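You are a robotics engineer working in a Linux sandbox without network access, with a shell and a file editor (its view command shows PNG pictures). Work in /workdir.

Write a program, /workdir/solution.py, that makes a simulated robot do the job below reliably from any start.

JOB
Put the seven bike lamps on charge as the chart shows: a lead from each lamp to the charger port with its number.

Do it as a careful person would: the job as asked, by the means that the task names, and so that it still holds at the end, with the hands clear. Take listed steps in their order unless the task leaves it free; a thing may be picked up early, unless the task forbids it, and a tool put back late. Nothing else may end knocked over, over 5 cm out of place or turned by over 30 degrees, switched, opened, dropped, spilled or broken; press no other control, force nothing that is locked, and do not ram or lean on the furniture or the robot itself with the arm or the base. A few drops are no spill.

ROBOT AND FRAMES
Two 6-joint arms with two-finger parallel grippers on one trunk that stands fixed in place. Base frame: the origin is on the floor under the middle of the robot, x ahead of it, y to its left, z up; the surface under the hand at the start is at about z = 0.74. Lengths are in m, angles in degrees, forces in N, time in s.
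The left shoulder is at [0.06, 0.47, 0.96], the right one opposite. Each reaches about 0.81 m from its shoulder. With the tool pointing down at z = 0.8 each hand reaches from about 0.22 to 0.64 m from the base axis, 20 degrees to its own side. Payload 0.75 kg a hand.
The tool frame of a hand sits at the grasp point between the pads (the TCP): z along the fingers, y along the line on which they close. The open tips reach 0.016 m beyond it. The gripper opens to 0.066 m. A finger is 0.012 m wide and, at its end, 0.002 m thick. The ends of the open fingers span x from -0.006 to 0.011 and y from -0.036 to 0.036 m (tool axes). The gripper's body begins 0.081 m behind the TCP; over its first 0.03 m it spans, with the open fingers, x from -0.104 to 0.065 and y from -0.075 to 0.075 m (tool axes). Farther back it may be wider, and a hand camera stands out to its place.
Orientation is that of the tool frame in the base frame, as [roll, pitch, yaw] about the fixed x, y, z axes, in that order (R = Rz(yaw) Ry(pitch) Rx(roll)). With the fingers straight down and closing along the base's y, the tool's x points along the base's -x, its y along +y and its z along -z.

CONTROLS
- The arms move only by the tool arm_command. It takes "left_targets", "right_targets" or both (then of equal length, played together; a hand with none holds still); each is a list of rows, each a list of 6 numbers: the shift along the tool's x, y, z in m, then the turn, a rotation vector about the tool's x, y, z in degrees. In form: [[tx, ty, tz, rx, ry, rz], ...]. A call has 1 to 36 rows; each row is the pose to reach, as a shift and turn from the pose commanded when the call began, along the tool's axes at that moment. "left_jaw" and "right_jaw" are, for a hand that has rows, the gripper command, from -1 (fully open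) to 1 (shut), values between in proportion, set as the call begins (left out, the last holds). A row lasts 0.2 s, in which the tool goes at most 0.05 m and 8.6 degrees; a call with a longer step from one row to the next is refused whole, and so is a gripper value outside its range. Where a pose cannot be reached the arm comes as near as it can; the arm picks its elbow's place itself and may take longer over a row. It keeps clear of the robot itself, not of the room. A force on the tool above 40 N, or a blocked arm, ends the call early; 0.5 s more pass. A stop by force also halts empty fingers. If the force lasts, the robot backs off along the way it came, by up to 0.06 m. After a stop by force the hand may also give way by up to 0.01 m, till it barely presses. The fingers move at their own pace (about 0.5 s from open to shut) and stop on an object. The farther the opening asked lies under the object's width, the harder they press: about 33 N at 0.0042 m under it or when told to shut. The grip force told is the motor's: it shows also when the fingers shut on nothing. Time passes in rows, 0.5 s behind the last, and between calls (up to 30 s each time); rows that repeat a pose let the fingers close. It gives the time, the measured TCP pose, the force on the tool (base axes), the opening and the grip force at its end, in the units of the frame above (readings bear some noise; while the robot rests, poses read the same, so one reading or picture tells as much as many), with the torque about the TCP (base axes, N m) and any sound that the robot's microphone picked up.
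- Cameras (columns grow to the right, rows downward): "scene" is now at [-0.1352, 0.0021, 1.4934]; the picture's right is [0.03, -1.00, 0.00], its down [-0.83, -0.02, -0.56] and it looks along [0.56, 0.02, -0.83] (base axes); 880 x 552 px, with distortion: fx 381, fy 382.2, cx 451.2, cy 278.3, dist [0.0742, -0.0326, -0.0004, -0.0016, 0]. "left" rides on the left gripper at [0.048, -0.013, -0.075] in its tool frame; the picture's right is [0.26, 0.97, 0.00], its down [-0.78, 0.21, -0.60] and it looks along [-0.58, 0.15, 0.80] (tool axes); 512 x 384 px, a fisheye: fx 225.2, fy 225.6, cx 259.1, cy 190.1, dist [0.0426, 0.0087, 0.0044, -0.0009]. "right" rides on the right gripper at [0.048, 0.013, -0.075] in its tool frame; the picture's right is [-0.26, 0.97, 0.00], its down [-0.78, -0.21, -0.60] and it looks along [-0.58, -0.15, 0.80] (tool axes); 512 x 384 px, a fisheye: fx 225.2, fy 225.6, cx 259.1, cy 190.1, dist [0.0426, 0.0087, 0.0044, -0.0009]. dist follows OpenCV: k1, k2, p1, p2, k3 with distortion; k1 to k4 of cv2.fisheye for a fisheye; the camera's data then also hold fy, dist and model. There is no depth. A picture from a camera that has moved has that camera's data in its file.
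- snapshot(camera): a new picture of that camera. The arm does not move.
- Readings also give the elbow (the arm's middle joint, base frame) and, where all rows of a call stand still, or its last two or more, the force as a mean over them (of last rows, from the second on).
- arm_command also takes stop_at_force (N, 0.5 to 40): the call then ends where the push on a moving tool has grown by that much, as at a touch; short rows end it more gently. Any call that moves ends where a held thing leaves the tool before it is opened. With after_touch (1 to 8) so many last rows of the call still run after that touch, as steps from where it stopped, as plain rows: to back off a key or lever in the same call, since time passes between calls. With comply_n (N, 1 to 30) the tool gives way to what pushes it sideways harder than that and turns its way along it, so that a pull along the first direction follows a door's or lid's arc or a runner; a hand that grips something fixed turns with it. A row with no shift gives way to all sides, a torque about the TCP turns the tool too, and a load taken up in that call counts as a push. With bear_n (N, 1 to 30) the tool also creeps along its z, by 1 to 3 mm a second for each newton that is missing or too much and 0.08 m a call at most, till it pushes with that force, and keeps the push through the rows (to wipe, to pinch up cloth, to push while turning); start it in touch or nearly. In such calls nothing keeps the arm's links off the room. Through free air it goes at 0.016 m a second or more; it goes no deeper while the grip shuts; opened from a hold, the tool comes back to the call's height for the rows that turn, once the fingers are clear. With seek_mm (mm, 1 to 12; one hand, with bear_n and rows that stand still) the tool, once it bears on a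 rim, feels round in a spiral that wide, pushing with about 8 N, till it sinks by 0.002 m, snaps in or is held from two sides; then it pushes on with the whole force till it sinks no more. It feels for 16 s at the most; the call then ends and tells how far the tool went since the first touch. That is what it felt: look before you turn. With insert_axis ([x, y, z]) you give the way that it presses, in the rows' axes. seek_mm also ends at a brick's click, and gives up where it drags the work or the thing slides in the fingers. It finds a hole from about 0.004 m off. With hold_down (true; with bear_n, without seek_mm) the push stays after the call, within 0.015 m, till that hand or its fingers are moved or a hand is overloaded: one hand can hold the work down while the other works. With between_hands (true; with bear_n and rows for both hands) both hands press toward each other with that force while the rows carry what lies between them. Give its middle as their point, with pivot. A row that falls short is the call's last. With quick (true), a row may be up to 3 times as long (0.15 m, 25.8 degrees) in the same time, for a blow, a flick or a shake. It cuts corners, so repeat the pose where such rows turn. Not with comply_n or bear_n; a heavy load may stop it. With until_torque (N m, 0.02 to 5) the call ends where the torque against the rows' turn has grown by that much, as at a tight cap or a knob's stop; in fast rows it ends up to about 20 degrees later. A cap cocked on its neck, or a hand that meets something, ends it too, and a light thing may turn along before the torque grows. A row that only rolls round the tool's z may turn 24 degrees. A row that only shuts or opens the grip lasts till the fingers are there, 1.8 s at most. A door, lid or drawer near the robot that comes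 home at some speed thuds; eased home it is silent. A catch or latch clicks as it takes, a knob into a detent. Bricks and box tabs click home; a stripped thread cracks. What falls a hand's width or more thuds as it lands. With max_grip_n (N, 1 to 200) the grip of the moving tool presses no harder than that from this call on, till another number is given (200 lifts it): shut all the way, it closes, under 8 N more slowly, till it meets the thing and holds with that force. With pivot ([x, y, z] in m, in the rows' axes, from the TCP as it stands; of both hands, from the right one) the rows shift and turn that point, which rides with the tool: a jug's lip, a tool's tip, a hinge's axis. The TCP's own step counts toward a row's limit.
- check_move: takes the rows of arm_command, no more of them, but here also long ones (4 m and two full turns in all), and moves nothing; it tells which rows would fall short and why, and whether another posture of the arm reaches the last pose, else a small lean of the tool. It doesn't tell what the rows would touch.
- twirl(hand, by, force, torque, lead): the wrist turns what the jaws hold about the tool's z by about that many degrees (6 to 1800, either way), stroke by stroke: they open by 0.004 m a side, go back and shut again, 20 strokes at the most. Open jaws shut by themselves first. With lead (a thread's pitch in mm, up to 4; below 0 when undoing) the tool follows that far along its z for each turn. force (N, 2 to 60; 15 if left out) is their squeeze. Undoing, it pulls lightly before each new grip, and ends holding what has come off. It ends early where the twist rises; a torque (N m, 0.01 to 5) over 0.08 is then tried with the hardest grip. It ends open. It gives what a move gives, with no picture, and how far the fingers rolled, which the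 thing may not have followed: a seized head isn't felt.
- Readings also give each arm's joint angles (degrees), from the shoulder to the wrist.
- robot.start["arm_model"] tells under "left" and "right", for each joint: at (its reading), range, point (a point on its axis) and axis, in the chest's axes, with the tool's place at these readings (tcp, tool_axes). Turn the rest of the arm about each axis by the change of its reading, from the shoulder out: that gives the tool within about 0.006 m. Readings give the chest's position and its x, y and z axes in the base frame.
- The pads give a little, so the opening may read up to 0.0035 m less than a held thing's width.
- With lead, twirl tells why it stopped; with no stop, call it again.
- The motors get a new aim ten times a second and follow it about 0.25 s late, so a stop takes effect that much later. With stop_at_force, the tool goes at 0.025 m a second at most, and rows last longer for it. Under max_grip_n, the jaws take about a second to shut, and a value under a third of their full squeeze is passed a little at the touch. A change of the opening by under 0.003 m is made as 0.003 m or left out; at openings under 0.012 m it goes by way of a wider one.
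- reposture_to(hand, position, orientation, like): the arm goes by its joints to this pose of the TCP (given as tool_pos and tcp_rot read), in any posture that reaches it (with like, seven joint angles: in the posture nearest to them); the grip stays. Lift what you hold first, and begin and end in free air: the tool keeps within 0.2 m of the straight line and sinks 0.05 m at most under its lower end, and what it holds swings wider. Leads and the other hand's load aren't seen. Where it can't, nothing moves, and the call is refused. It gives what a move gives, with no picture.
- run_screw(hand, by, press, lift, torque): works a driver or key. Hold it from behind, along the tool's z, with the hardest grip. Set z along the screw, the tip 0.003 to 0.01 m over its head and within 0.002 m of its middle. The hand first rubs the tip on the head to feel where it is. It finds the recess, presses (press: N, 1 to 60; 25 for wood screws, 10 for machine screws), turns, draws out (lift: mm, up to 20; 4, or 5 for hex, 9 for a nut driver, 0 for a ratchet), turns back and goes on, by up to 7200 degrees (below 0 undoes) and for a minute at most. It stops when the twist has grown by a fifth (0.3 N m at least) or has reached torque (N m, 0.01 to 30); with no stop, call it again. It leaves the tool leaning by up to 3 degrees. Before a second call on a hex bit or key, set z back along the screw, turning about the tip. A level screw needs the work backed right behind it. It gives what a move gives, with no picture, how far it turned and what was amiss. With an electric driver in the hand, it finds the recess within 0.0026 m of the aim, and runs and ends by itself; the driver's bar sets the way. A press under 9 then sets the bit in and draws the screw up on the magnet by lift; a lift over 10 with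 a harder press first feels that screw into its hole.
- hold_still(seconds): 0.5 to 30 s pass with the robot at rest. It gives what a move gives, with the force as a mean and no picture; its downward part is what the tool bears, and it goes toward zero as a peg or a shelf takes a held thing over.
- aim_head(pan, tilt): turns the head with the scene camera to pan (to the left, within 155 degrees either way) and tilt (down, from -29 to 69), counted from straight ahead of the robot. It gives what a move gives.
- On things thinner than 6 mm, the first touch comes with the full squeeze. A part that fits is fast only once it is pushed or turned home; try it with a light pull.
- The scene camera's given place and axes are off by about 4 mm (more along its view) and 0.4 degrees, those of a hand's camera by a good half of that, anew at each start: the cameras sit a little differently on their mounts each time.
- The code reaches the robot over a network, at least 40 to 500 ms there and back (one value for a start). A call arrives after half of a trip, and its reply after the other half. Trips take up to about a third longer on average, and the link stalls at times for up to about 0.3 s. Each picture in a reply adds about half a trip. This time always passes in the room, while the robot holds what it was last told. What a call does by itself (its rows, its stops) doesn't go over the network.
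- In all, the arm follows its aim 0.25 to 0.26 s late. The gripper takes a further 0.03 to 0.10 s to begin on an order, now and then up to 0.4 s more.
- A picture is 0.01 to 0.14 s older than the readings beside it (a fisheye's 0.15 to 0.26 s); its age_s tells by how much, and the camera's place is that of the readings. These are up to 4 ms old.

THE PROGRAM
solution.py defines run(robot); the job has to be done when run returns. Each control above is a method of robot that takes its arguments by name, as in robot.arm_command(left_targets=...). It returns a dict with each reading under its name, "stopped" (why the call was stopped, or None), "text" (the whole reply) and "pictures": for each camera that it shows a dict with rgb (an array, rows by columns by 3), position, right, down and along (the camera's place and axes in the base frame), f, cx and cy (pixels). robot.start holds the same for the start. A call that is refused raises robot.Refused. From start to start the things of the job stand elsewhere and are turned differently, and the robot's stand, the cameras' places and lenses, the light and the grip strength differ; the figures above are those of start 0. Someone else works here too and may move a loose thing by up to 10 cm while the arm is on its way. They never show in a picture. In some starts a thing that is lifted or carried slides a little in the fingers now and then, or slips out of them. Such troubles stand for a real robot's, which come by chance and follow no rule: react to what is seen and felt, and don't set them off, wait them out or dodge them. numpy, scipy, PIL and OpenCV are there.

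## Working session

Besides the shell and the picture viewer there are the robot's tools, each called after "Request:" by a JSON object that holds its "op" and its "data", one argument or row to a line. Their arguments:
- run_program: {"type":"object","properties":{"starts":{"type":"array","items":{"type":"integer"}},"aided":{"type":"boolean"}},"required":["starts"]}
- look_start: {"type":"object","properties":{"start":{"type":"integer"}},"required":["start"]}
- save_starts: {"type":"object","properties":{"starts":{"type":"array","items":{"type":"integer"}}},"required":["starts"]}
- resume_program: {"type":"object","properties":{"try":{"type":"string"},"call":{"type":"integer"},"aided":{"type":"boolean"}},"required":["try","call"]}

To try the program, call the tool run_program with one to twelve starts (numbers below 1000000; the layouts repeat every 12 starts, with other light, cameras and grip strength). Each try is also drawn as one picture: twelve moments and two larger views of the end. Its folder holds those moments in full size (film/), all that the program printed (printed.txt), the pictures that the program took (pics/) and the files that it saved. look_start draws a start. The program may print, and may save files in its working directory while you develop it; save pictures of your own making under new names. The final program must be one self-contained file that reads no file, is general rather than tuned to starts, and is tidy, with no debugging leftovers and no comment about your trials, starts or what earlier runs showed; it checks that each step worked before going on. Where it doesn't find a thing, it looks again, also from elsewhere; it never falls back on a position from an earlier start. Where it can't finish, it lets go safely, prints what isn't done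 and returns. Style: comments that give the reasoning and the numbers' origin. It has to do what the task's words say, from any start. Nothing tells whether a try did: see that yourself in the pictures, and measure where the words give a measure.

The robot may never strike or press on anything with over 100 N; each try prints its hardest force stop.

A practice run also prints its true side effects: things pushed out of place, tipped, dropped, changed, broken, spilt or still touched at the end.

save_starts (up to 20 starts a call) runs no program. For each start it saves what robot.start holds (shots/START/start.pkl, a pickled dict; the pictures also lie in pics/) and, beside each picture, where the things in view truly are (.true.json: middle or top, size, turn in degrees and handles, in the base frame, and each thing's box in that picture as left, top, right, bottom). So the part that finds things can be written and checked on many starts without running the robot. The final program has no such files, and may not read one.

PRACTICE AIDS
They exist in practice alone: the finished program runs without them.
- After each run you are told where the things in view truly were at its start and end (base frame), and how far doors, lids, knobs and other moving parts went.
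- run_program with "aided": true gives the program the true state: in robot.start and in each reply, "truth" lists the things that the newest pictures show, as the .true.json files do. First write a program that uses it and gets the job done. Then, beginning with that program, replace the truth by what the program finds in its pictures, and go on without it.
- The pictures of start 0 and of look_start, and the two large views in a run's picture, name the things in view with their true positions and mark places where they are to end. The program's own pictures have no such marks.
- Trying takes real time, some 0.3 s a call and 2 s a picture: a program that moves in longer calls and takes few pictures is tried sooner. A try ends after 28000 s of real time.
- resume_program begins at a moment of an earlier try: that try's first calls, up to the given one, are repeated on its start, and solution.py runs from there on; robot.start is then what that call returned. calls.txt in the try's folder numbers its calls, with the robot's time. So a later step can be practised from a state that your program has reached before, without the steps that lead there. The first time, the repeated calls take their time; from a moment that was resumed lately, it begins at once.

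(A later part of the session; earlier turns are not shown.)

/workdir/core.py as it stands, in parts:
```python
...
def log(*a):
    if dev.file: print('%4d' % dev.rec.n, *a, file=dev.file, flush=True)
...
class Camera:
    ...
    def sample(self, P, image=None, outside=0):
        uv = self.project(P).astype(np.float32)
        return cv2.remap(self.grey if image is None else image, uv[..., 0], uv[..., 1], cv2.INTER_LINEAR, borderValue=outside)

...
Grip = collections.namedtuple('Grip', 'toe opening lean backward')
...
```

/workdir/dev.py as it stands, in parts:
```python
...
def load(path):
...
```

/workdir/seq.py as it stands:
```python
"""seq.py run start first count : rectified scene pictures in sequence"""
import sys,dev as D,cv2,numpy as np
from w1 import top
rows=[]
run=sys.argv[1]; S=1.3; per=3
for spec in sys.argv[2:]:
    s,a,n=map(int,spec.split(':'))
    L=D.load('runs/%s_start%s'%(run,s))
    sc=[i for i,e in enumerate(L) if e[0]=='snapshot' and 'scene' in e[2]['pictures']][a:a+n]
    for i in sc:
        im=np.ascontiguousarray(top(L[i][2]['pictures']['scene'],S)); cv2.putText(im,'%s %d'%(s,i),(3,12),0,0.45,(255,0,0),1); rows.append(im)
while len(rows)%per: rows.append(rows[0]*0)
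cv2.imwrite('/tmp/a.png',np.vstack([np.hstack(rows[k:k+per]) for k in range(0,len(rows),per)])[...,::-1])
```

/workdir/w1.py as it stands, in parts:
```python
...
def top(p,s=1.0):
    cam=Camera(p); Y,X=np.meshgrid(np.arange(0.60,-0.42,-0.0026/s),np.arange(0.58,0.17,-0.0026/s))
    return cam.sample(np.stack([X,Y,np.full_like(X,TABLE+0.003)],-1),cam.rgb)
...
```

```bash
cd /workdir && for s in 102 109 112; do echo == $s; awk '/connect small flat socket 12 attempt 0/{f=1} f' runs/022_start$s/log.txt | grep -v "held\|  see\|sitting\| view \|DRIVE\|PROBE\|HEARD" | sed 's/np.float64//g; s/Grip(toe=\([-0-9.(]\{1,7\}\)[^,]*, opening=\(.\{5\}\)[^,]*,/G(\1 \2/' | cut -c1-200 | sed -n 5,62p; done
```

```text
== 102
 419    clear [0. 0. 0. 0. 0. 0. 0. 0. 0.] G((0.0066 0.027 lean=16, backward=False)
 422 take off [ 0.9  0.6 -0.4] dz 0.2 gap 12.0
 438 plan [('w', 0.53, 5)]
 441 ready? white wide [array([411.7, 529.8,  -7.4]), array([438.9, 463.6,   1.5])] False False True
 441 -- shift ['white wide', 'small flat'] None t 722.2
 445 hover left small flat G(0.005 0.022 lean=10, backward=False) match 0.90 [-0.8  1.2 -1.4] at [438.1 464.8   0.1] [0. 0.] []
 445    clear [ 0.   0.   0.   0.   0.   0.   0.   0.   0.   0.   0.   0.   0.   0.   0.   0.   0.   0.  14.8 14.8 14.8] G(0.005 0.027 lean=10, backward=False)
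 448 take off [-1.1  6.2 -0. ] dz 0.2 gap 12.0
 448 spot 8.7 [399.5 -24.    0. ]
 448 HOIST small flat 0 True
 458    moved white wide [364.5  36.    0. ] [390.1 165.9  25.2] 0.82
 458    moved small flat [399.5 -24.    0. ] [405.6 -20.7 -19.2] 0.90
 458 ready? white wide [array([390.1, 165.9,  25.2]), array([405.6, -20.7, -19.2])] False False True
 458 -- shift ['white wide', 'small flat'] None t 758.5
 462 hover left white wide G(0.005 0.027 lean=18, backward=False) match 0.93 [-4.  -1.6  0.1] at [386.1 164.3  25.3] [0. 0.] []
 462    clear [ 81.3  53.6  30.   91.8  69.4  38.5  66.6  38.1  22.2  95.2  75.1  43.1 114.5  99.3  84.7  54.4  38.2  24.6  42.2  41.   41. ] G(-0.001 0.023 lean=18, backward=False)
 465 take off [-2.6 -1.3  0.7] dz 0.2 gap 16.9
 465 spot 5.9 [399.5  12.    0. ]
 465 HOIST white wide 0 True
 466    STOP left stopped in row 9 (left hand): the force on the tool passed its limit at 45 N (the readings are from after the 
 472    moved white wide [380.8 163.7  25.3] [375.  170.2  13.3] 0.90
 472    moved small flat [405.6 -20.7 -19.2] [412.9 -15.4 -39.3] 0.96
 472 ready? white wide [array([375. , 170.2,  13.3]), array([412.9, -15.4, -39.3])] False False True
 472 -- shift ['white wide', 'small flat'] None t 783.3
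 476 hover left white wide G(0.005 0.027 lean=18, backward=False) match 0.92 [-1.8 -0.   0.2] at [373.2 170.2  13.5] [0. 0.] [18]
 476    clear [ 8.1  0.   0.   4.3  0.   0.  22.3  0.6  0.   3.8  0.   0.  88.4 49.9 30.2 41.9 17.   8.8 30.  29.6 29.6] G(0.005 0.027 lean=18, backward=False)
 479 take off [-0.4  0.2 -0.2] dz 0.3 gap 16.9
 479 spot 8.4 [419.5   0.    0. ]
 479 HOIST white wide 0 True
 485 == connect small flat socket 13 attempt 0 t 812.1 real 3868
 488    moved white wide [419.5   0.    0. ] [412.8   9.  -20.4] 0.94
 488    moved small flat [384.5 -60.    0. ] [396.6 -53.4 -17.4] 0.90
 488 lean 0.0 16
 490 hover right small flat G((0.0066 0.027 lean=16, backward=False) match 0.96 [-1.5  0.4  2.7] at [395.1 -53.  -14.7] [0. 0.] [13, 20]
 490    clear [41.2 41.2 38.1 50.2 50.2 46.  49.7 49.7 45.5] G((0.0066 0.018 lean=16, backward=False)
 490 -- shift ['small flat', 'white wide'] None t 821.6
 492 hover right small flat G(0.005 0.022 lean=18, backward=False) match 0.96 [-0.7  0.  -0.3] at [394.4 -53.  -14.9] [0. 0.] [20]
 492    clear [12.5 12.5 12.5  5.6  5.6  5.6 30.2 30.2 29.9  1.3  1.3  1.3 13.2 13.2 13.2  0.   0.   0.  12.  12.  12. ] G(0.016 0.027 lean=18, backward=False)
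 495 take off [-3.1  4.8  0.6] dz 0.4 gap 12.0
 495 spot 8.5 [ 439.5 -216.     0. ]
 495 HOIST small flat 0 True
 501 == connect small flat socket 13 attempt 1 t 843.9 real 4075
 503 lean 0.022154657494425106 16
 505 hover right small flat G((0.0066 0.027 lean=16, backward=False) match 0.96 [0.4 0.3 3.4] at [ 438.  -212.9    3.8] [0. 0.] [4]
 505    clear [54.8 45.7 33.  70.8 55.8 39.8 88.9 67.8 47.8] G((0.0066 0.018 lean=16, backward=False)
 505 -- shift ['small flat', 'white wide'] None t 848.5
 507 hover right white wide G(0.005 0.027 lean=18, backward=False) match 0.97 [-0.7 -0.5  1.9] at [ 404.5 -158.8   -8.2] [0. 0.] []
 507    clear [19.  19.  19.  28.9 28.9 28.9  7.4  7.4  7.4 27.4 27.4 27.4  1.5  1.5  1.5  0.   0.   0.  62.6 38.5 34.6] G(-0.014 0.032 lean=18, backward=False)
 510 take off [-1.8  0.3  0.2] dz 0.4 gap 16.9
 510 spot 4.2 [399.5   0.    0. ]
 510 HOIST white wide 0 True
 516 == connect small flat socket 13 attempt 2 t 869.9 real 4274
 518    moved small flat [364.5 -60.    0. ] [ 402.6 -114.6   -6.8] 0.69
 518 lean 0.0 16
 520 hover right small flat G((0.0066 0.027 lean=16, backward=False) match 0.76 [ 0.1  1.2 -0.1] at [ 402.7 -113.4   -6.9] [19.2 40.8] [13]
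 520    clear [146.4 118.6  77.6 134.4 115.4  82.7 121.5 105.9  83.7] G((0.0066 0.018 lean=16, backward=False)
 523 take off [-2.9  2.6 -2.5] dz 3.2 gap 12.0
 541 == connect white wide socket 4 attempt 0 t 907.4 real 4588
== 109
 411    clear [0.  0.  0.  0.  0.  0.  0.5 0.5 0.5] G((0.0066 0.027 lean=16, backward=False)
 414 take off [-0.4  0.9  0.4] dz -0.2 gap 11.9
 434 plan [('w', 0.53, 5)]
 439    moved white wide [445.9 528.    0. ] [454.1 525.2  -1.8] 0.69
 439 ready? white wide [array([454.1, 525.2,  -1.8]), array([410.9, 468. ,   0. ])] False False True
 439 -- shift ['white wide', 'small flat'] None t 715.7
 443 hover left white wide G(0.005 0.027 lean=10, backward=False) match 0.77 [-3.1  1.1 -2.1] at [451.  526.3  -3.9] [-11.7  26.1] []
 443    clear [ 0.   0.   0.   0.   0.   0.  14.7 14.7 14.3  0.   0.   0.  84.4 84.2 77.2 57.9 39.4 18.6 40.  11.7  7.6] G(0.005 0.032 lean=10, backward=False)
 446 take off [-1.2  2.1 -0.7] dz 0.9 gap 16.8
 446 spot 8.2 [405.9   0.    0. ]
 446 HOIST white wide 0 True
 454    moved white wide [405.9   0.    0. ] [405.4   2.5 -27.4] 0.90
 454    moved small flat [370.9 -60.    0. ] [421.8 -35.3 -21.7] 0.90
 454 ready? white wide [array([405.4,   2.5, -27.4]), array([421.8, -35.3, -21.7])] False False False
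 454 == connect small flat socket 13 attempt 0 t 751.7 real 3376
 456 lean 0.0 16
 459 hover right small flat G((0.0066 0.027 lean=16, backward=False) match 0.96 [-0.7 -0.1 -0.3] at [420.5 -34.7 -21.5] [0. 0.] [15, 20]
 459    clear [29.3 29.1 29.1 36.6 34.4 34.4 38.3 32.4 32.4] G((0.0066 0.027 lean=16, backward=False)
 459 -- shift ['small flat', 'white wide'] None t 761.3
 462 hover left small flat G(0.005 0.022 lean=26, backward=False) match 0.93 [ 0.4 -0.3 -0.6] at [420.9 -35.  -22.1] [0. 0.] [19, 20]
 462    clear [ 0.   0.   0.   0.   0.   0.   2.6  2.6  2.6  0.   0.   0.  24.9 24.7 24.7  0.2  0.   0.   5.5  5.5  5.5] G(0.005 0.027 lean=26, backward=False)
 465 take off [-3.7 -3.2  1.1] dz 0.6 gap 11.9
 465 spot 15.3 [405.9 -96.  -35. ]
 465 HOIST small flat 0 True
 471 == connect small flat socket 13 attempt 1 t 787.3 real 3504
 474    moved black wide [415.2  45.9 -38.7] [410.9  40.5 -43.3] 0.69
 474    moved white wide [370.9 -36.    0. ] [353.2   2.5 -30. ] 0.93
 474    moved small flat [405.9 -96.  -35. ] [402.3 -87.9 -19.9] 0.89
 474 lean 0.0 16
 476 hover right small flat G((0.0066 0.027 lean=16, backward=False) match 0.97 [-1.7 -0.  -0.6] at [400.5 -87.9 -20.4] [0. 0.] [16]
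 476    clear [164.8 141.9 103.7 175.1 147.6 105.9 163.1 137.8  98.4] G((0.0006 0.018 lean=16, backward=False)
 476 -- shift ['small flat', 'white wide'] None t 796.8
 478 hover right small flat G(0.005 0.022 lean=18, backward=False) match 0.95 [ 0.   0.1 -0. ] at [400.6 -87.8 -20.5] [0. 0.] [16]
 478    clear [ 78.   66.1  51.9  37.2  35.7  30.9 104.5  86.9  63.6  13.   11.9  11.9  84.   82.2  78.4  25.9  25.9  25.9  80.8  77.2  68.9] G(0.016 0.022 lean=18, backward=False)
 481 take off [-1.9  1.9  0.1] dz 0.5 gap 11.9
 481 spot 8.0 [ 445.9 -192.     0. ]
 481 HOIST small flat 0 True
 487 == connect small flat socket 13 attempt 2 t 819.0 real 3643
 489 lean 0.050737107619064775 14
 491 hover right small flat G((0.0058 0.027 lean=14, backward=False) match 0.96 [ 0.1 -0.1  3.1] at [ 441.8 -193.7    5.1] [0. 0.] [3, 4, 17, 18]
 491    clear [10.  10.  10.   5.6  5.6  5.6  2.5  2.5  2.5] G((-0.000 0.027 lean=14, backward=False)
 494 take off [-0.7 -0.4  0.3] dz -0.1 gap 11.9
 510 == connect white wide socket 4 attempt 0 t 850.0 real 3764
 512    moved white wide [ 410.9 -132.     0. ] [ 396.3 -167.7   26.7] 0.89
 512 lean 4.044834329396147 20
 514 hover right white wide G((0.008 0.032 lean=20, backward=False) match 0.95 [-0.7  0.2 -0.6] at [ 395.6 -167.5   26.1] [0. 0.] [20]
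 514    clear [10.3 10.2 10.2  8.3  8.3  8.3  4.9  4.9  4.9] G((0.002 0.032 lean=20, backward=False)
 517 take off [-4.2  0.2  1.2] dz 0.3 gap 16.8
 525    again [1.3 0.8 1.7]
 535 plan []
 535 CHECK
 548 DOUBTFUL black wide 1
 551 plan []
 551 == connect black wide socket 3 attempt 0 t 908.1 real 4084
 559 lean 3.787239739551055 24
 561 hover left black wide G((0.008 0.032 lean=24, backward=False) match 0.79 [-1.3 -0.8  2.2] at [410.9  38.1 -44.2] [ 1.1 91.4] [18, 19, 20]
 561    clear [0. 0. 0. 0. 0. 0. 0. 0. 0.] G((0.008 0.032 lean=24, backward=False)
 564 take off [-3.   1.7  0.9] dz 0.4 gap 8.9
== 112
 504 -- shift ['small flat'] None t 814.7
 506 hover right small flat G(0.005 0.022 lean=18, backward=False) match 0.97 [-0.1  0.1 -1.4] at [ 445.5 -212.   -15. ] [0. 0.] [12, 20]
 506    clear [53.3 53.3 53.3 35.2 35.2 35.2 42.3 42.3 42.3 17.1 17.1 17.1  6.5  6.5  6.5  0.1  0.1  0.1  6.8  6.8  6.8] G(-0.024 0.027 lean=18, backward=False)
 509 take off [-0.5  3.1 -0.5] dz 0.6 gap 3.8
 509 spot 1.0 [ 446. -112.    0.]
 514 == connect small flat socket 12 attempt 1 t 828.5 real 3927
 516    moved small flat [ 446. -112.    0.] [ 449.8 -118.     0.7] 0.90
 516 lean 0.0 16
 518 hover right small flat G((0.0066 0.027 lean=16, backward=False) match 0.96 [-2.3  0.4  2.7] at [ 447.5 -117.6    3.3] [0. 0.] []
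 518    clear [0.  0.  0.  1.  1.  1.  6.4 6.4 6.4] G((0.0066 0.027 lean=16, backward=False)
 521 take off [-1.4  3.8 -0.4] dz 0.8 gap 11.8
 538 plan [('w', 0.53, 5)]
 541    moved white wide [446. 528.   0.] [452.9 538.7  11.4] 0.94
 541    moved small flat [411. 468.   0.] [445.9 454.5  20. ] 0.95
 541 ready? white wide [array([452.9, 538.7,  11.4]), array([445.9, 454.5,  20. ])] False False True
 541 -- shift ['white wide', 'small flat'] None t 865.6
 545 hover left small flat G(0.005 0.022 lean=10, backward=False) match 0.89 [-1.1 -0.1 -1.8] at [444.8 454.4  18.2] [0. 0.] []
 545    clear [0.  0.  0.  0.  0.  0.  0.  0.  0.  0.  0.  0.  0.  0.  0.  0.  0.  0.  4.5 4.5 4.5] G(0.005 0.027 lean=10, backward=False)
 548 take off [0.1 2.2 0.6] dz -0.6 gap 11.8
 548 spot 8.9 [406. -24.   0.]
 548 HOIST small flat 0 True
 556    moved white wide [371.  36.   0.] [479.9  81.3  60.3] 0.93
 556    moved small flat [406. -24.   0.] [409.4 -28.    8.8] 0.95
 556 ready? white wide [array([479.9,  81.3,  60.3]), array([409.4, -28. ,   8.8])] False False True
 556 -- shift ['white wide', 'small flat'] None t 899.5
 559 hover right small flat G(0.005 0.022 lean=18, backward=False) match 0.89 [ 1.6  1.  -0.1] at [411.  -27.    8.8] [0. 0.] [4, 13, 18, 19]
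 559    clear [ 0.   0.   0.   0.   0.   0.   0.   0.   0.   0.   0.   0.   0.   0.   0.   0.   0.   0.  15.3 15.3 15.3] G(0.005 0.027 lean=18, backward=False)
 562 take off [-3.6  0.7 -0. ] dz 1.1 gap 14.4
 562 spot 8.0 [ 446. -144.    0.]
 562 HOIST small flat 0 True
 570    moved white wide [411. -84.   0.] [466.3 -15.9 106.6] 0.94
 570    moved small flat [ 446. -144.    0.] [ 444.7 -145.5   12.4] 0.93
 570 ready? white wide [array([466.3, -15.9, 106.6]), array([ 444.7, -145.5,   12.4])] False False True
 570 -- shift ['white wide', 'small flat'] None t 927.8
 572 hover right small flat G(0.005 0.022 lean=18, backward=False) match 0.93 [ 1.6  1.7 -1.1] at [ 446.3 -143.8   11.3] [0. 0.] []
 572    clear [  4.    4.    4.    0.    0.    0.   39.   35.5  28.    0.    0.    0.   82.   63.8  42.   67.4  45.5  22.2 103.9 101.9  92.1] G(0.005 0.027 lean=18, backward=False)
 575 take off [-1.9  3.5 -0.4] dz 0.9 gap 14.4
 575 spot 6.6 [406. -36.   0.]
 575 HOIST small flat 0 True
 581 == connect small flat socket 13 attempt 0 t 951.6 real 4789
 583    moved white wide [371.  24.   0.] [438.6  36.4  32. ] 0.94
 583    moved small flat [406. -36.   0.] [399.4 -40.4  12.2] 0.92
 583 lean 0.0 16
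 585 hover right small flat G((0.0066 0.027 lean=16, backward=False) match 0.91 [1.6 0.  2.9] at [401.  -40.4  15.2] [0. 0.] [4, 13, 18, 19]
 585    clear [0.  0.  0.  0.  0.  0.  0.6 0.6 0.6] G((0.0066 0.027 lean=16, backward=False)
 588 take off [-1.6  1.1 -0.2] dz 0.6 gap 14.4
 590 -- shift ['white wide'] None t 963.2
 592 hover right white wide G(0.005 0.027 lean=26, backward=False) match 0.93 [0.3 0.6 1.7] at [438.9  37.   33.6] [0. 0.] [14, 15, 16]
 592    clear [ 0.   0.   0.   0.   0.   0.   0.   0.   0.   0.   0.   0.  38.  38.  38.  11.4 11.4 11.4 24.3 24.3 24.3] G(0.005 0.032 lean=26, backward=False)
 595 take off [-2.   2.3 -0.4] dz 1.3 gap 16.6
 595 spot 6.6 [446. -24.   0.]
 595 HOIST white wide 0 True
 601 == connect small flat socket 13 attempt 1 t 984.4 real 4996
 603    moved small flat [411. -84.   0.] [ 428.2 -104.5   20.6] 0.69
 603 lean 0.0 16
 605 hover right small flat G((0.0066 0.027 lean=16, backward=False) match 0.68 [ 3.9 -1.1 -6.1] at [ 432.1 -105.6   14.6] [0. 0.] [13, 19, 20]
 605    clear [41.4 41.4 41.4 36.9 36.9 36.9 33.7 33.7 33.7] G((0.0006 0.027 lean=16, backward=False)
 605 -- shift ['small flat', 'white wide'] None t 989.3
```

```bash
cd /workdir && cat w1.py | head -30; python - <<'E'
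import dev as D,cv2,numpy as np
from core import Camera
ims=[]
for s in (102,103,104,105,106,107,108,109,110,111,112,113):
    L=D.load('runs/022_start%d'%s)
    p=[e for e in L if e[0]=='snapshot' and 'scene' in e[2]['pictures']][0][2]['pictures']['scene']
    c=Camera(p)
    X,Y=np.meshgrid(np.arange(0.62,0.10,-0.002),np.arange(0.75,-0.65,-0.002),indexing='ij')
    im=c.sample(np.stack([X,Y,X*0+0.74],-1),c.rgb).copy()
    for y in np.arange(-.6,.71,.1):
        u=int((0.75-y)/0.002); cv2.line(im,(u,250),(u,260),(255,0,0),1); cv2.putText(im,'%.1f'%y,(u-10,246),0,0.3,(255,0,0),1)
    cv2.putText(im,str(s),(3,12),0,0.45,(255,0,0),1)
    ims.append(im); del L
cv2.imwrite('/tmp/a.png',np.vstack([np.hstack(ims[k:k+2]) for k in range(0,12,2)])[...,::-1])
E
```

```text
"""w1.py run starts... : scene pictures (rectified top view) at key moments: start, after parking, before tow, after tow, end"""
import sys,dev as D,cv2,numpy as np,re,pickle,os
from core import Camera,TABLE
def top(p,s=1.0):
    cam=Camera(p); Y,X=np.meshgrid(np.arange(0.60,-0.42,-0.0026/s),np.arange(0.58,0.17,-0.0026/s))
    return cam.sample(np.stack([X,Y,np.full_like(X,TABLE+0.003)],-1),cam.rgb)
if __name__=='__main__':
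    run=sys.argv[1]; rows=[]
    for s in sys.argv[2:]:
        d='runs/%s_start%s'%(run,s); L=D.load(d); log=open(d+'/log.txt').read().split('\n')
        sc=[i for i,e in enumerate(L) if e[0]=='snapshot' and 'scene' in e[2]['pictures']]
        def at(pat): 
            return next((int(l[:4]) for l in log if re.search(pat,l)),len(L))
        c0=at('== connect'); c1=at('socket 13 attempt 0'); c2=at('socket 13 attempt 1'); c3=at('socket 4 attempt 0')
        idx=[max(i for i in sc if i<=c) for c in (c0,c1,c2,c3)]
        r=[]
        for i in idx:
            im=np.ascontiguousarray(top(L[i][2]['pictures']['scene'])); cv2.putText(im,'%s %d'%(s,i),(3,12),0,0.45,(255,0,0),1); r.append(im)
        rows.append(np.hstack(r))
    cv2.imwrite('/tmp/a.png',np.vstack(rows)[...,::-1])
```

View /tmp/a.png

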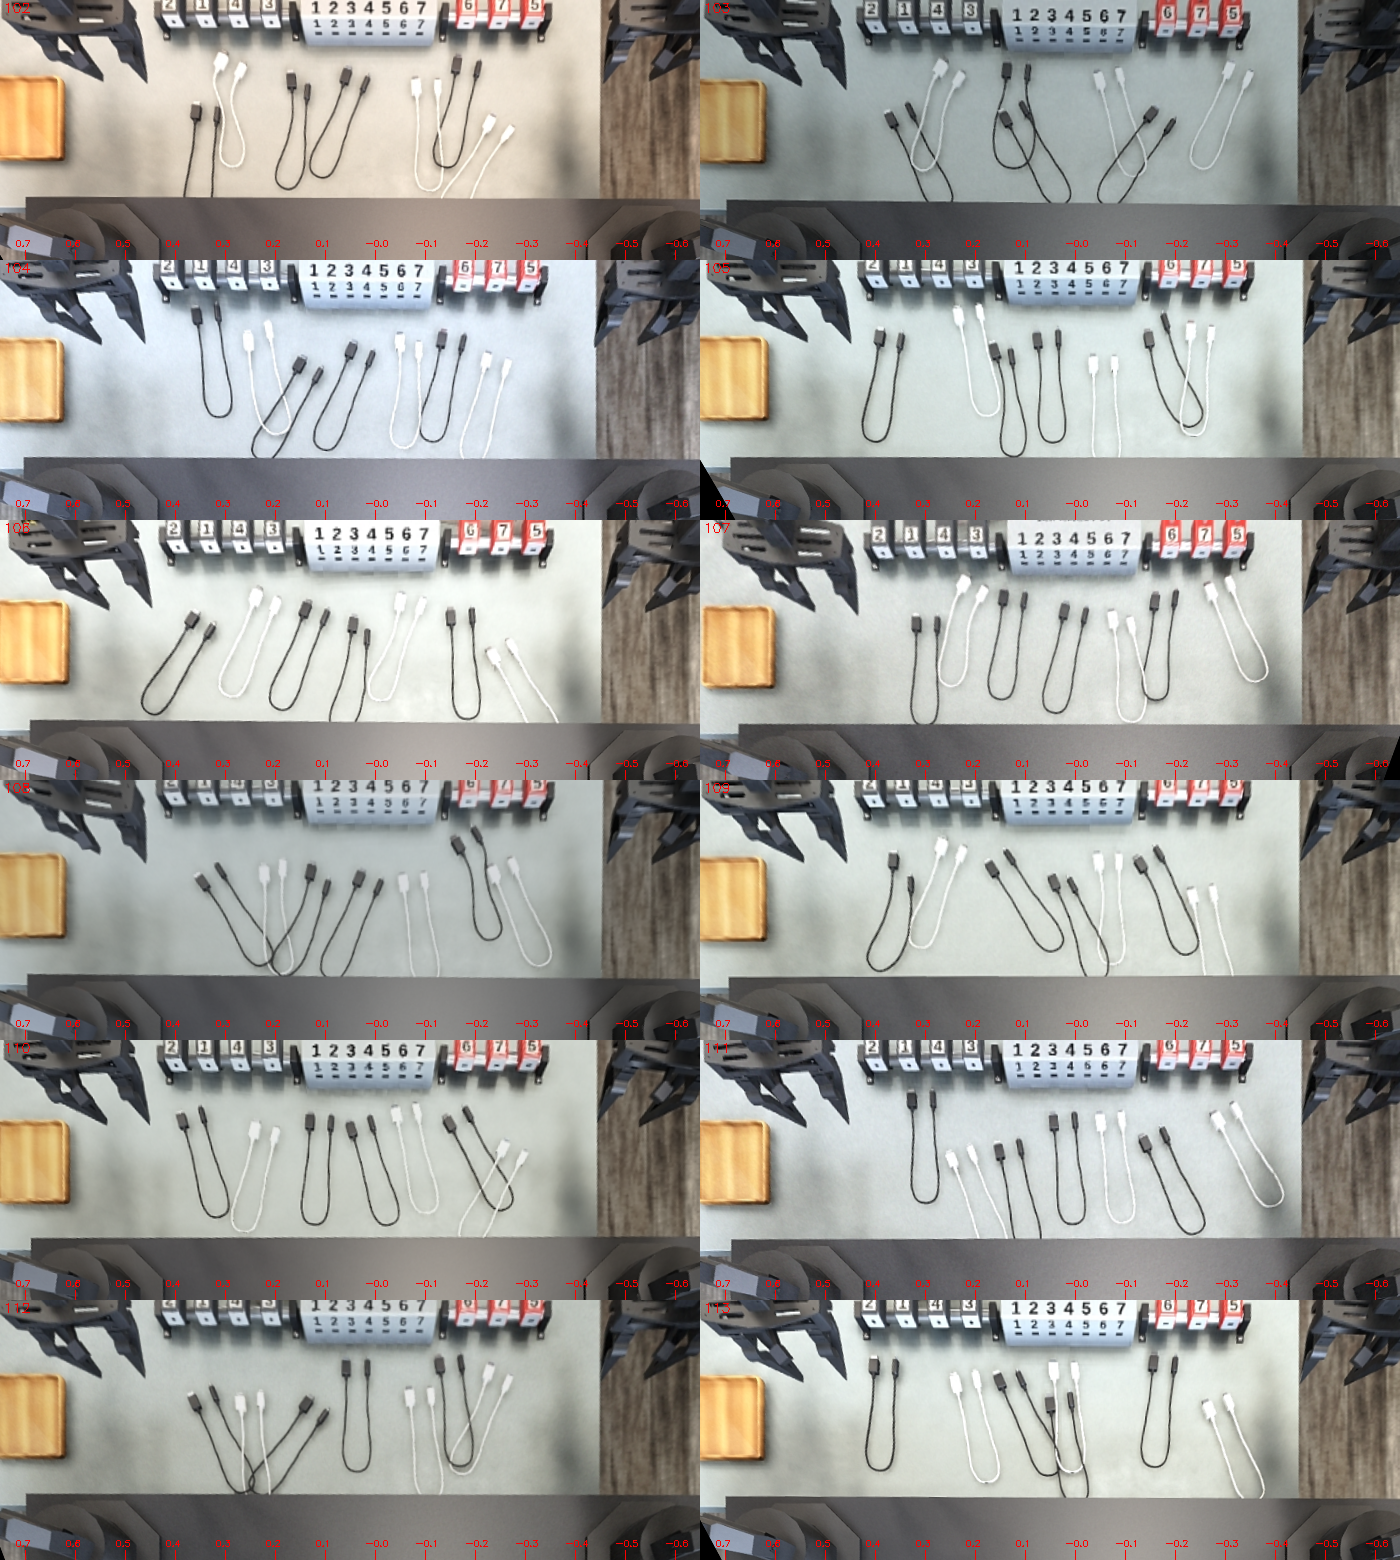

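```bash
cd /workdir && cat > at.py <<'E'
"""at.py run start:callidx:n ... : n rectified scene pictures from the last one at or before that call"""
import sys,dev as D,cv2,numpy as np
from w1 import top
rows=[]; run=sys.argv[1]; S=1.3; per=3
for spec in sys.argv[2:]:
    s,a,n=map(int,spec.split(':'))
    L=D.load('runs/%s_start%s'%(run,s))
    sc=[i for i,e in enumerate(L) if e[0]=='snapshot' and 'scene' in e[2]['pictures']]
    k=max(j for j,i in enumerate(sc) if i<=a)
    for i in sc[k:k+n]:
        im=np.ascontiguousarray(top(L[i][2]['pictures']['scene'],S)); cv2.putText(im,'%s %d'%(s,i),(3,12),0,0.45,(255,0,0),1); rows.append(im)
    del L
while len(rows)%per: rows.append(rows[0]*0)
cv2.imwrite('/tmp/a.png',np.vstack([np.hstack(rows[k:k+per]) for k in range(0,len(rows),per)])[...,::-1])
E
for s in 102 103 107 108 109 110 111; do echo -n "$s:$(grep "plan \[('w', 0.[45]" runs/022_start$s/log.txt | head -1 | cut -c1-4 | tr -d ' '):3 "; done > /tmp/args; cat /tmp/args; python at.py 022 $(cat /tmp/args)
```

```text
102:438:3 103:477:3 107:376:3 108::3 109:434:3 110:423:3 111:516:3 Traceback (most recent call last):
  File "/workdir/at.py", line 6, in <module>
    s,a,n=map(int,spec.split(':'))
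    ^^^^^
ValueError: invalid literal for int() with base 10: ''
```

View /tmp/a.png

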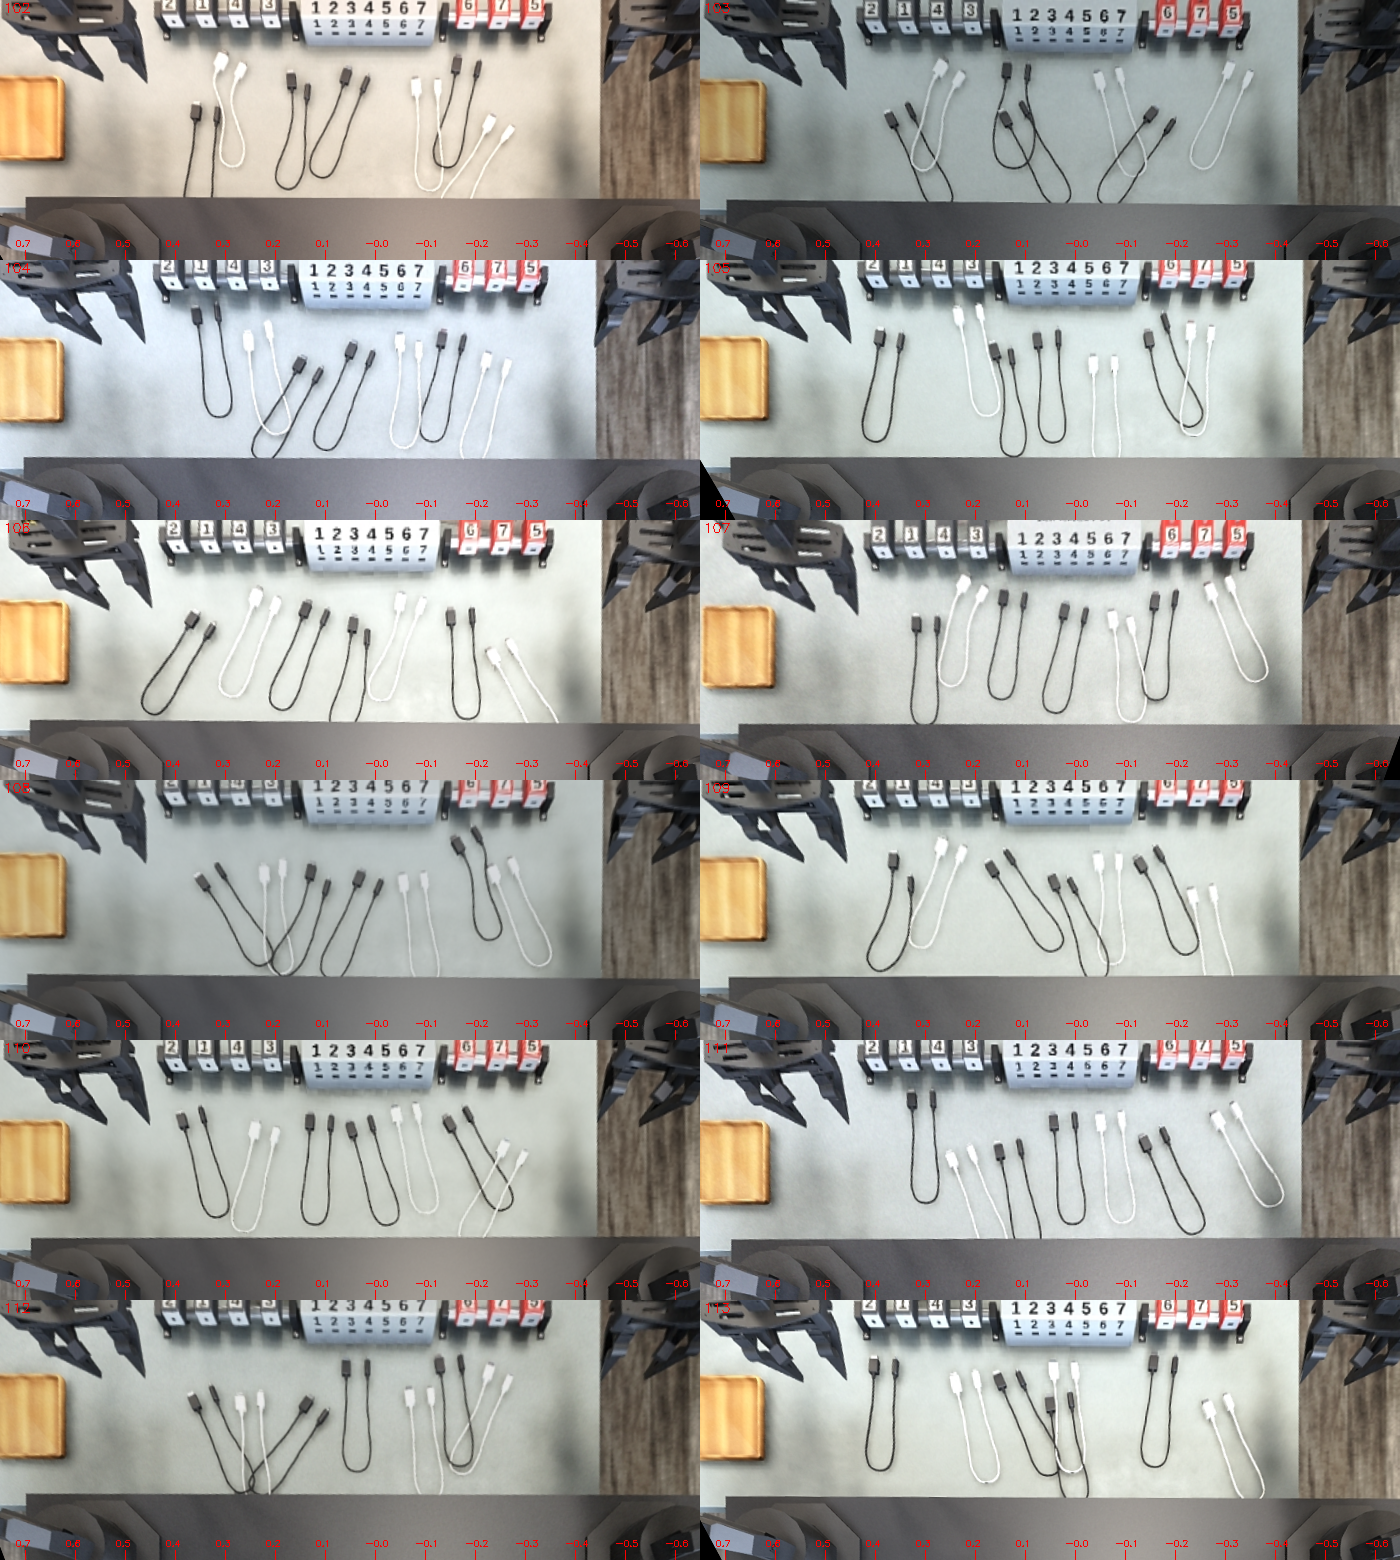

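```bash
cd /workdir && for s in 102 103 107 109 110 111 112; do echo -n "$s:$(grep "plan \[('w', [-0-9.]*, 5)\]" runs/022_start$s/log.txt | head -1 | cut -c1-4 | tr -d ' '):3 "; done > /tmp/args; cat /tmp/args; python at.py 022 $(cat /tmp/args)
```

```text
102:438:3 103:477:3 107:376:3 109:434:3 110:423:3 111:516:3 112:538:3 
```

View /tmp/a.png

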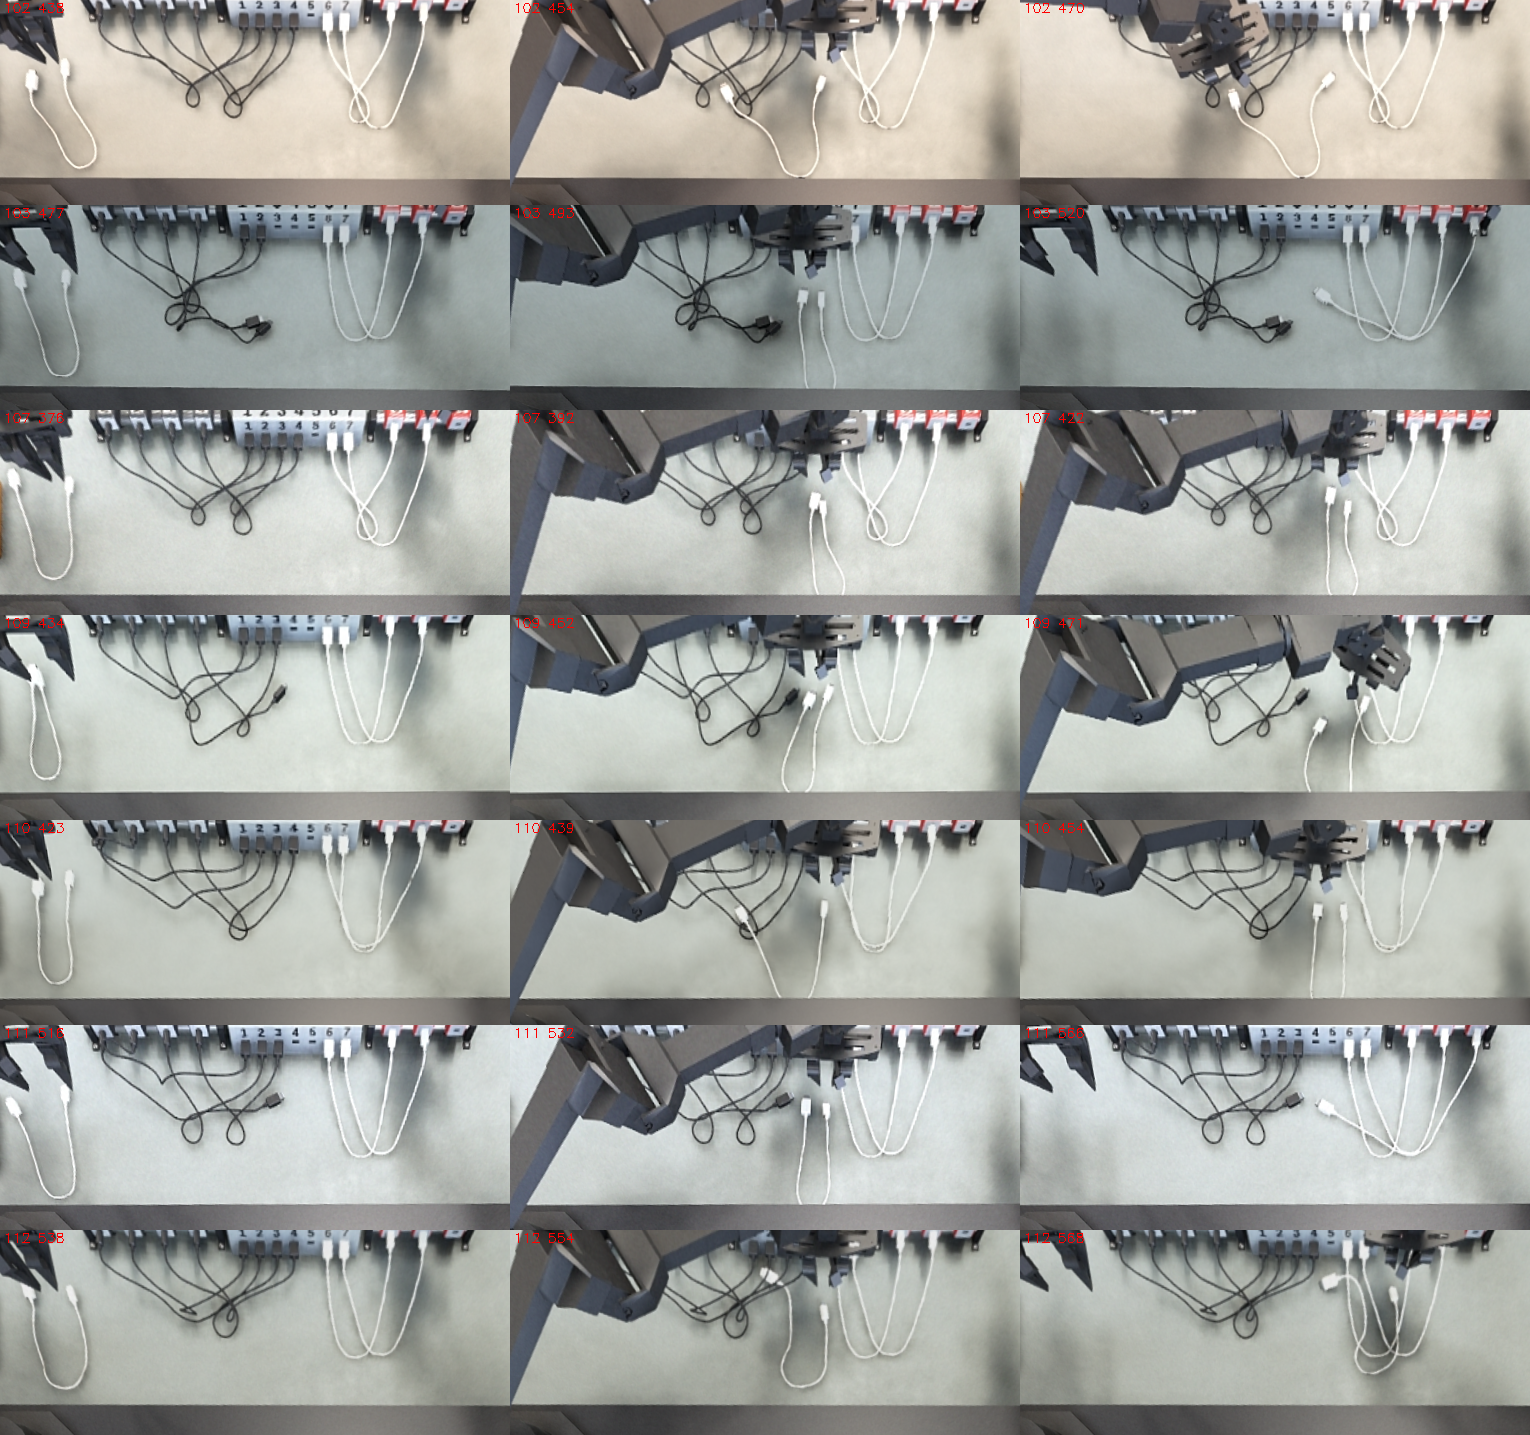

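```bash
cd /workdir && cat > lg.sh <<'E'
#!/bin/sh
# lg.sh run start from to [extra grep -v]
awk -v a=$3 -v b=$4 '{n=substr($0,1,4)+0} n>=a && n<=b' runs/$1_start$2/log.txt | grep -v "held\|  see\|${5:-zzzz}" | sed 's/np.float64//g; s/Grip(toe=\([-0-9.(]\{1,7\}\)[^,]*, opening=\(.\{5\}\)[^,]*,/G(\1 \2/; s/backward=//' | cut -c1-${W:-200}
E
chmod +x lg.sh; ./lg.sh 022 106 100 215 "sitting\|DRIVE\|PROBE"; python seq.py 022 106:0:9
```

```text
 100 view 0.416 0.363 be(396,330,-27)0.61 be(417,364,-32)0.87 rd(395,328,-32)0.93 we(435,525,-8)0.94 st(437,526,-2)0.76 st(459,447,-12)0.93 st(436,526,-6)0.81 we(459,447,-11)0.61 be(396,330,-29)0.64
 100    moved small flat [400.5 468.    0. ] [458.9 446.8 -11.5] 0.93
 100 ready? black wide [array([416.6, 363.6, -32.3]), array([394.6, 328.1, -32. ])] False True False
 100 -- shift ['black wide', 'round'] None t 194.6
 102 view 0.385 0.071 be(391,325,-39)0.63 be(406,45,-10)0.83 be(416,363,-31)0.83 be(421,-149,2)0.87 be(424,-188,9)0.65 rd(382,17,-3)0.92 rd(394,328,-31)0.86 rd(424,-191,0)0.81 be(393,326,-34)0.67 be(4
 104 hover left black wide G(0.005 0.027 lean=10, False) match 0.80 [-0.1  0.3 -0. ] at [416.5 363.9 -32.4] [0. 0.] []
 104    clear [0.  0.  0.  0.  0.  0.  0.1 0.1 0.1 0.  0.  0.  0.1 0.1 0.1 0.  0.  0.  2.5 2.5 2.5] G(0.005 0.032 lean=10, False)
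 107 take off [-1.9  2.5  0.6] dz -0.3 gap 16.8
 107 spot 2.4 [395.5 168.    0. ]
 107 HOIST black wide 0 True
 115 view 0.435 0.525 we(436,525,-2)0.90 st(459,448,-10)0.93
 117 view 0.395 0.168 be(394,170,0)0.85 rd(380,47,-16)0.79 rd(382,17,-6)0.81 we(458,447,-10)0.65 st(458,447,-10)0.78 we(458,447,-10)0.65
 119 view 0.325 0.168 be(394,170,0)0.87
 121 view 0.395 0.258 be(394,170,1)0.84 st(458,447,-11)0.84
 123 view 0.395 0.078 be(394,170,-1)0.91 be(421,-147,6)0.79 rd(381,47,-15)0.61 rd(382,17,-3)0.88 rd(390,33,-30)0.68
 123    moved round [360.5 108.    0. ] [379.8  47.4 -16.1] 0.79
 123 ready? black wide [array([394.4, 170.1,  -0.7]), array([379.8,  47.4, -16.1])] False False False
 123 == connect round socket 7 attempt 0 t 244.9 real 985
 125 view 0.380 0.047 be(394,170,-1)0.92 rd(381,46,-15)0.64 rd(382,17,-3)0.89 rd(390,33,-30)0.75
 125    moved round [379.8  47.4 -16.1] [390.5  32.7 -29.8] 0.75
 125 lean 0.0 16
 127 hover left round G((0.0066 0.025 lean=16, False) match 0.47 [-0.3  4.7  5. ] at [390.2  37.4 -24.8] [0. 0.] [3, 4, 5, 10, 17, 18, 19]
 128 == connect round socket 7 attempt 1 t 253.5 real 1008
 130 view 0.390 0.033 be(394,170,-1)0.94 be(406,45,-11)0.67 be(421,-149,2)0.93 be(425,-188,8)0.63 rd(382,17,-3)0.90 rd(390,33,-29)0.66 rd(425,-191,1)0.86 we(453,-50,-11)0.92 st(453,-49,-10)0.67 st(453
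 132 view 0.320 0.033 be(394,170,-2)0.93 be(407,45,-10)0.76 rd(382,17,-3)0.90 rd(391,33,-30)0.62 we(343,-234,30)0.65 we(453,-50,-11)0.90 st(344,-237,22)0.79 st(453,-50,-11)0.80 st(453,-50,-12)0.80 we(
 134 view 0.390 0.123 be(395,170,-0)0.83 rd(380,47,-16)0.64 rd(382,17,-4)0.81
 136 view 0.390 -0.057 be(395,170,-2)0.76 be(407,45,-9)0.77 be(422,-149,1)0.92 rd(383,17,-1)0.67 rd(425,-191,1)0.85 we(453,-49,-11)0.91 st(344,-236,22)0.80 st(445,-90,-22)0.91 be(425,-189,5)0.63
 136    moved small flat [ 364.  -270.8   29.2] [ 344.4 -236.3   22.1] 0.80
 136 lean 0.0 16
 138 hover left round G((0.0066 0.025 lean=16, False) match 0.43 [ 0.  -0.4 -1.1] at [390.1  32.6 -30.5] [0. 0.] [3, 4, 5, 17, 18, 19]
 139 == connect round socket 7 attempt 2 t 270.3 real 1057
 141 view 0.390 0.033 be(395,170,-1)0.94 be(406,45,-10)0.72 be(421,-149,2)0.93 be(424,-188,9)0.63 rd(382,17,-3)0.90 rd(390,33,-29)0.69 rd(424,-191,1)0.87 we(453,-49,-12)0.92 be(424,-189,5)0.70
 143 view 0.320 0.033 be(395,170,-0)0.91 be(406,45,-10)0.67 rd(382,17,-3)0.86 we(343,-234,30)0.65 we(453,-49,-12)0.88 st(344,-237,22)0.78 st(453,-50,-11)0.72 st(453,-50,-11)0.72 we(343,-235,25)0.66
 145 view 0.390 0.123 be(395,170,0)0.82 rd(380,47,-16)0.71 rd(382,17,-5)0.79
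 145    moved round [390.1  33.  -29.4] [380.2  47.2 -15.6] 0.71
 145 lean 0.0 16
 147 hover left round G((0.0066 0.025 lean=16, False) match 0.44 [-0.7  0.3  2.7] at [379.4  47.6 -13. ] [0. 0.] [2, 3, 7, 16, 17]
 148 == connect round socket 7 attempt 3 t 283.8 real 1096
 150 view 0.380 0.047 be(394,170,-1)0.92 rd(382,17,-3)0.92 rd(381,46,-15)0.63 rd(391,33,-30)0.78
 152 view 0.310 0.047 be(394,170,-0)0.89 be(406,45,-11)0.74 rd(383,17,-3)0.89 rd(391,33,-30)0.70 we(453,-49,-11)0.90 st(454,-50,-11)0.78 st(453,-50,-12)0.79
 154 view 0.380 0.137 be(395,170,-0)0.82 rd(373,18,-9)0.62 rd(380,48,-16)0.72 rd(382,17,-5)0.81
 154 lean 0.0 16
 156 hover left round G((0.0066 0.025 lean=16, False) match 0.47 [-0.7 -0.8  0.9] at [379.3  46.8 -14.8] [0. 0.] [2, 3, 7, 16, 17]
 157 == connect round socket 7 attempt 4 t 297.5 real 1132
 159 view 0.380 0.048 be(394,170,-2)0.91 rd(380,46,-15)0.65 rd(382,17,-3)0.91 rd(390,33,-30)0.75
 161 view 0.310 0.048 be(394,170,-1)0.88 be(406,45,-11)0.71 rd(382,17,-2)0.89 rd(391,32,-30)0.69 we(453,-49,-11)0.90 st(453,-49,-10)0.62 st(453,-49,-10)0.62
 163 view 0.380 0.138 be(395,170,0)0.84 rd(373,18,-8)0.60 rd(380,48,-16)0.74 rd(382,17,-5)0.80
 165 view 0.380 -0.042 be(395,170,-2)0.81 be(406,45,-9)0.78 rd(382,17,-1)0.63 we(453,-49,-11)0.91 st(446,-90,-22)0.89
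 165 lean 0.0 16
 167 hover left round G((0.0066 0.025 lean=16, False) match 0.43 [-0.5  0.2  2.8] at [379.5  47.8 -12.8] [0. 0.] [2, 3, 7, 16, 17]
 168 == connect round socket 7 attempt 5 t 314.5 real 1181
 170 view 0.380 0.048 be(394,170,-0)0.91 rd(381,46,-14)0.65 rd(382,17,-3)0.92 rd(390,33,-29)0.79
 170    moved round [382.4  16.8  -3.1] [390.3  32.9 -29.2] 0.79
 170    moved round [380.   47.6 -15.6] [381.7  16.8  -2.9] 0.92
 170 lean 0.0 16
 172 hover left round G((0.0066 0.025 lean=16, False) match 0.66 [ 0.2 -0.2 -0.9] at [381.9  16.6  -3.7] [0. 0.] [2, 3, 7, 12, 16, 17]
 172    clear [28.4 14.4  6.3 18.9  7.6  4.1 11.   4.1  3.5] G((0.0036 0.016 lean=16, False)
 175 take off [-0.7 -0.1  0.4] dz -0.2 gap 10.4
 183    HEARD snap
 183   SEEK snap [-9.5  0.4  1.3] 18.8s
 188 == connect black wide socket 1 attempt 0 t 364.2 real 1396
 190 view 0.394 0.170 be(396,171,-3)0.85 rd(390,62,-70)0.74 we(458,447,-10)0.62 st(458,447,-11)0.77 we(458,447,-11)0.62
 192 view 0.324 0.170 be(396,171,-3)0.91
 194 view 0.394 0.260 be(396,171,-2)0.85 st(458,447,-10)0.86
 196 view 0.394 0.080 be(396,172,-4)0.90 be(421,-147,7)0.77 rd(390,62,-69)0.68
 196    moved round [390.3  32.9 -29.2] [389.9  61.7 -69.7] 0.74
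 196 lean 0.08290251238824894 18
 198 hover left black wide G((0.0075 0.032 lean=18, False) match 0.73 [ 0.1  0.1 -1.6] at [395.9 171.2  -4.6] [0. 0.] [10]
 198    clear [0. 0. 0. 0. 0. 0. 0. 0. 0.] G((0.0075 0.032 lean=18, False)
 201 take off [-3.4  1.2  1.3] dz -0.2 gap 16.8
 209    again [ 2.3 -1.8  4.2]
 212    HEARD snap
```

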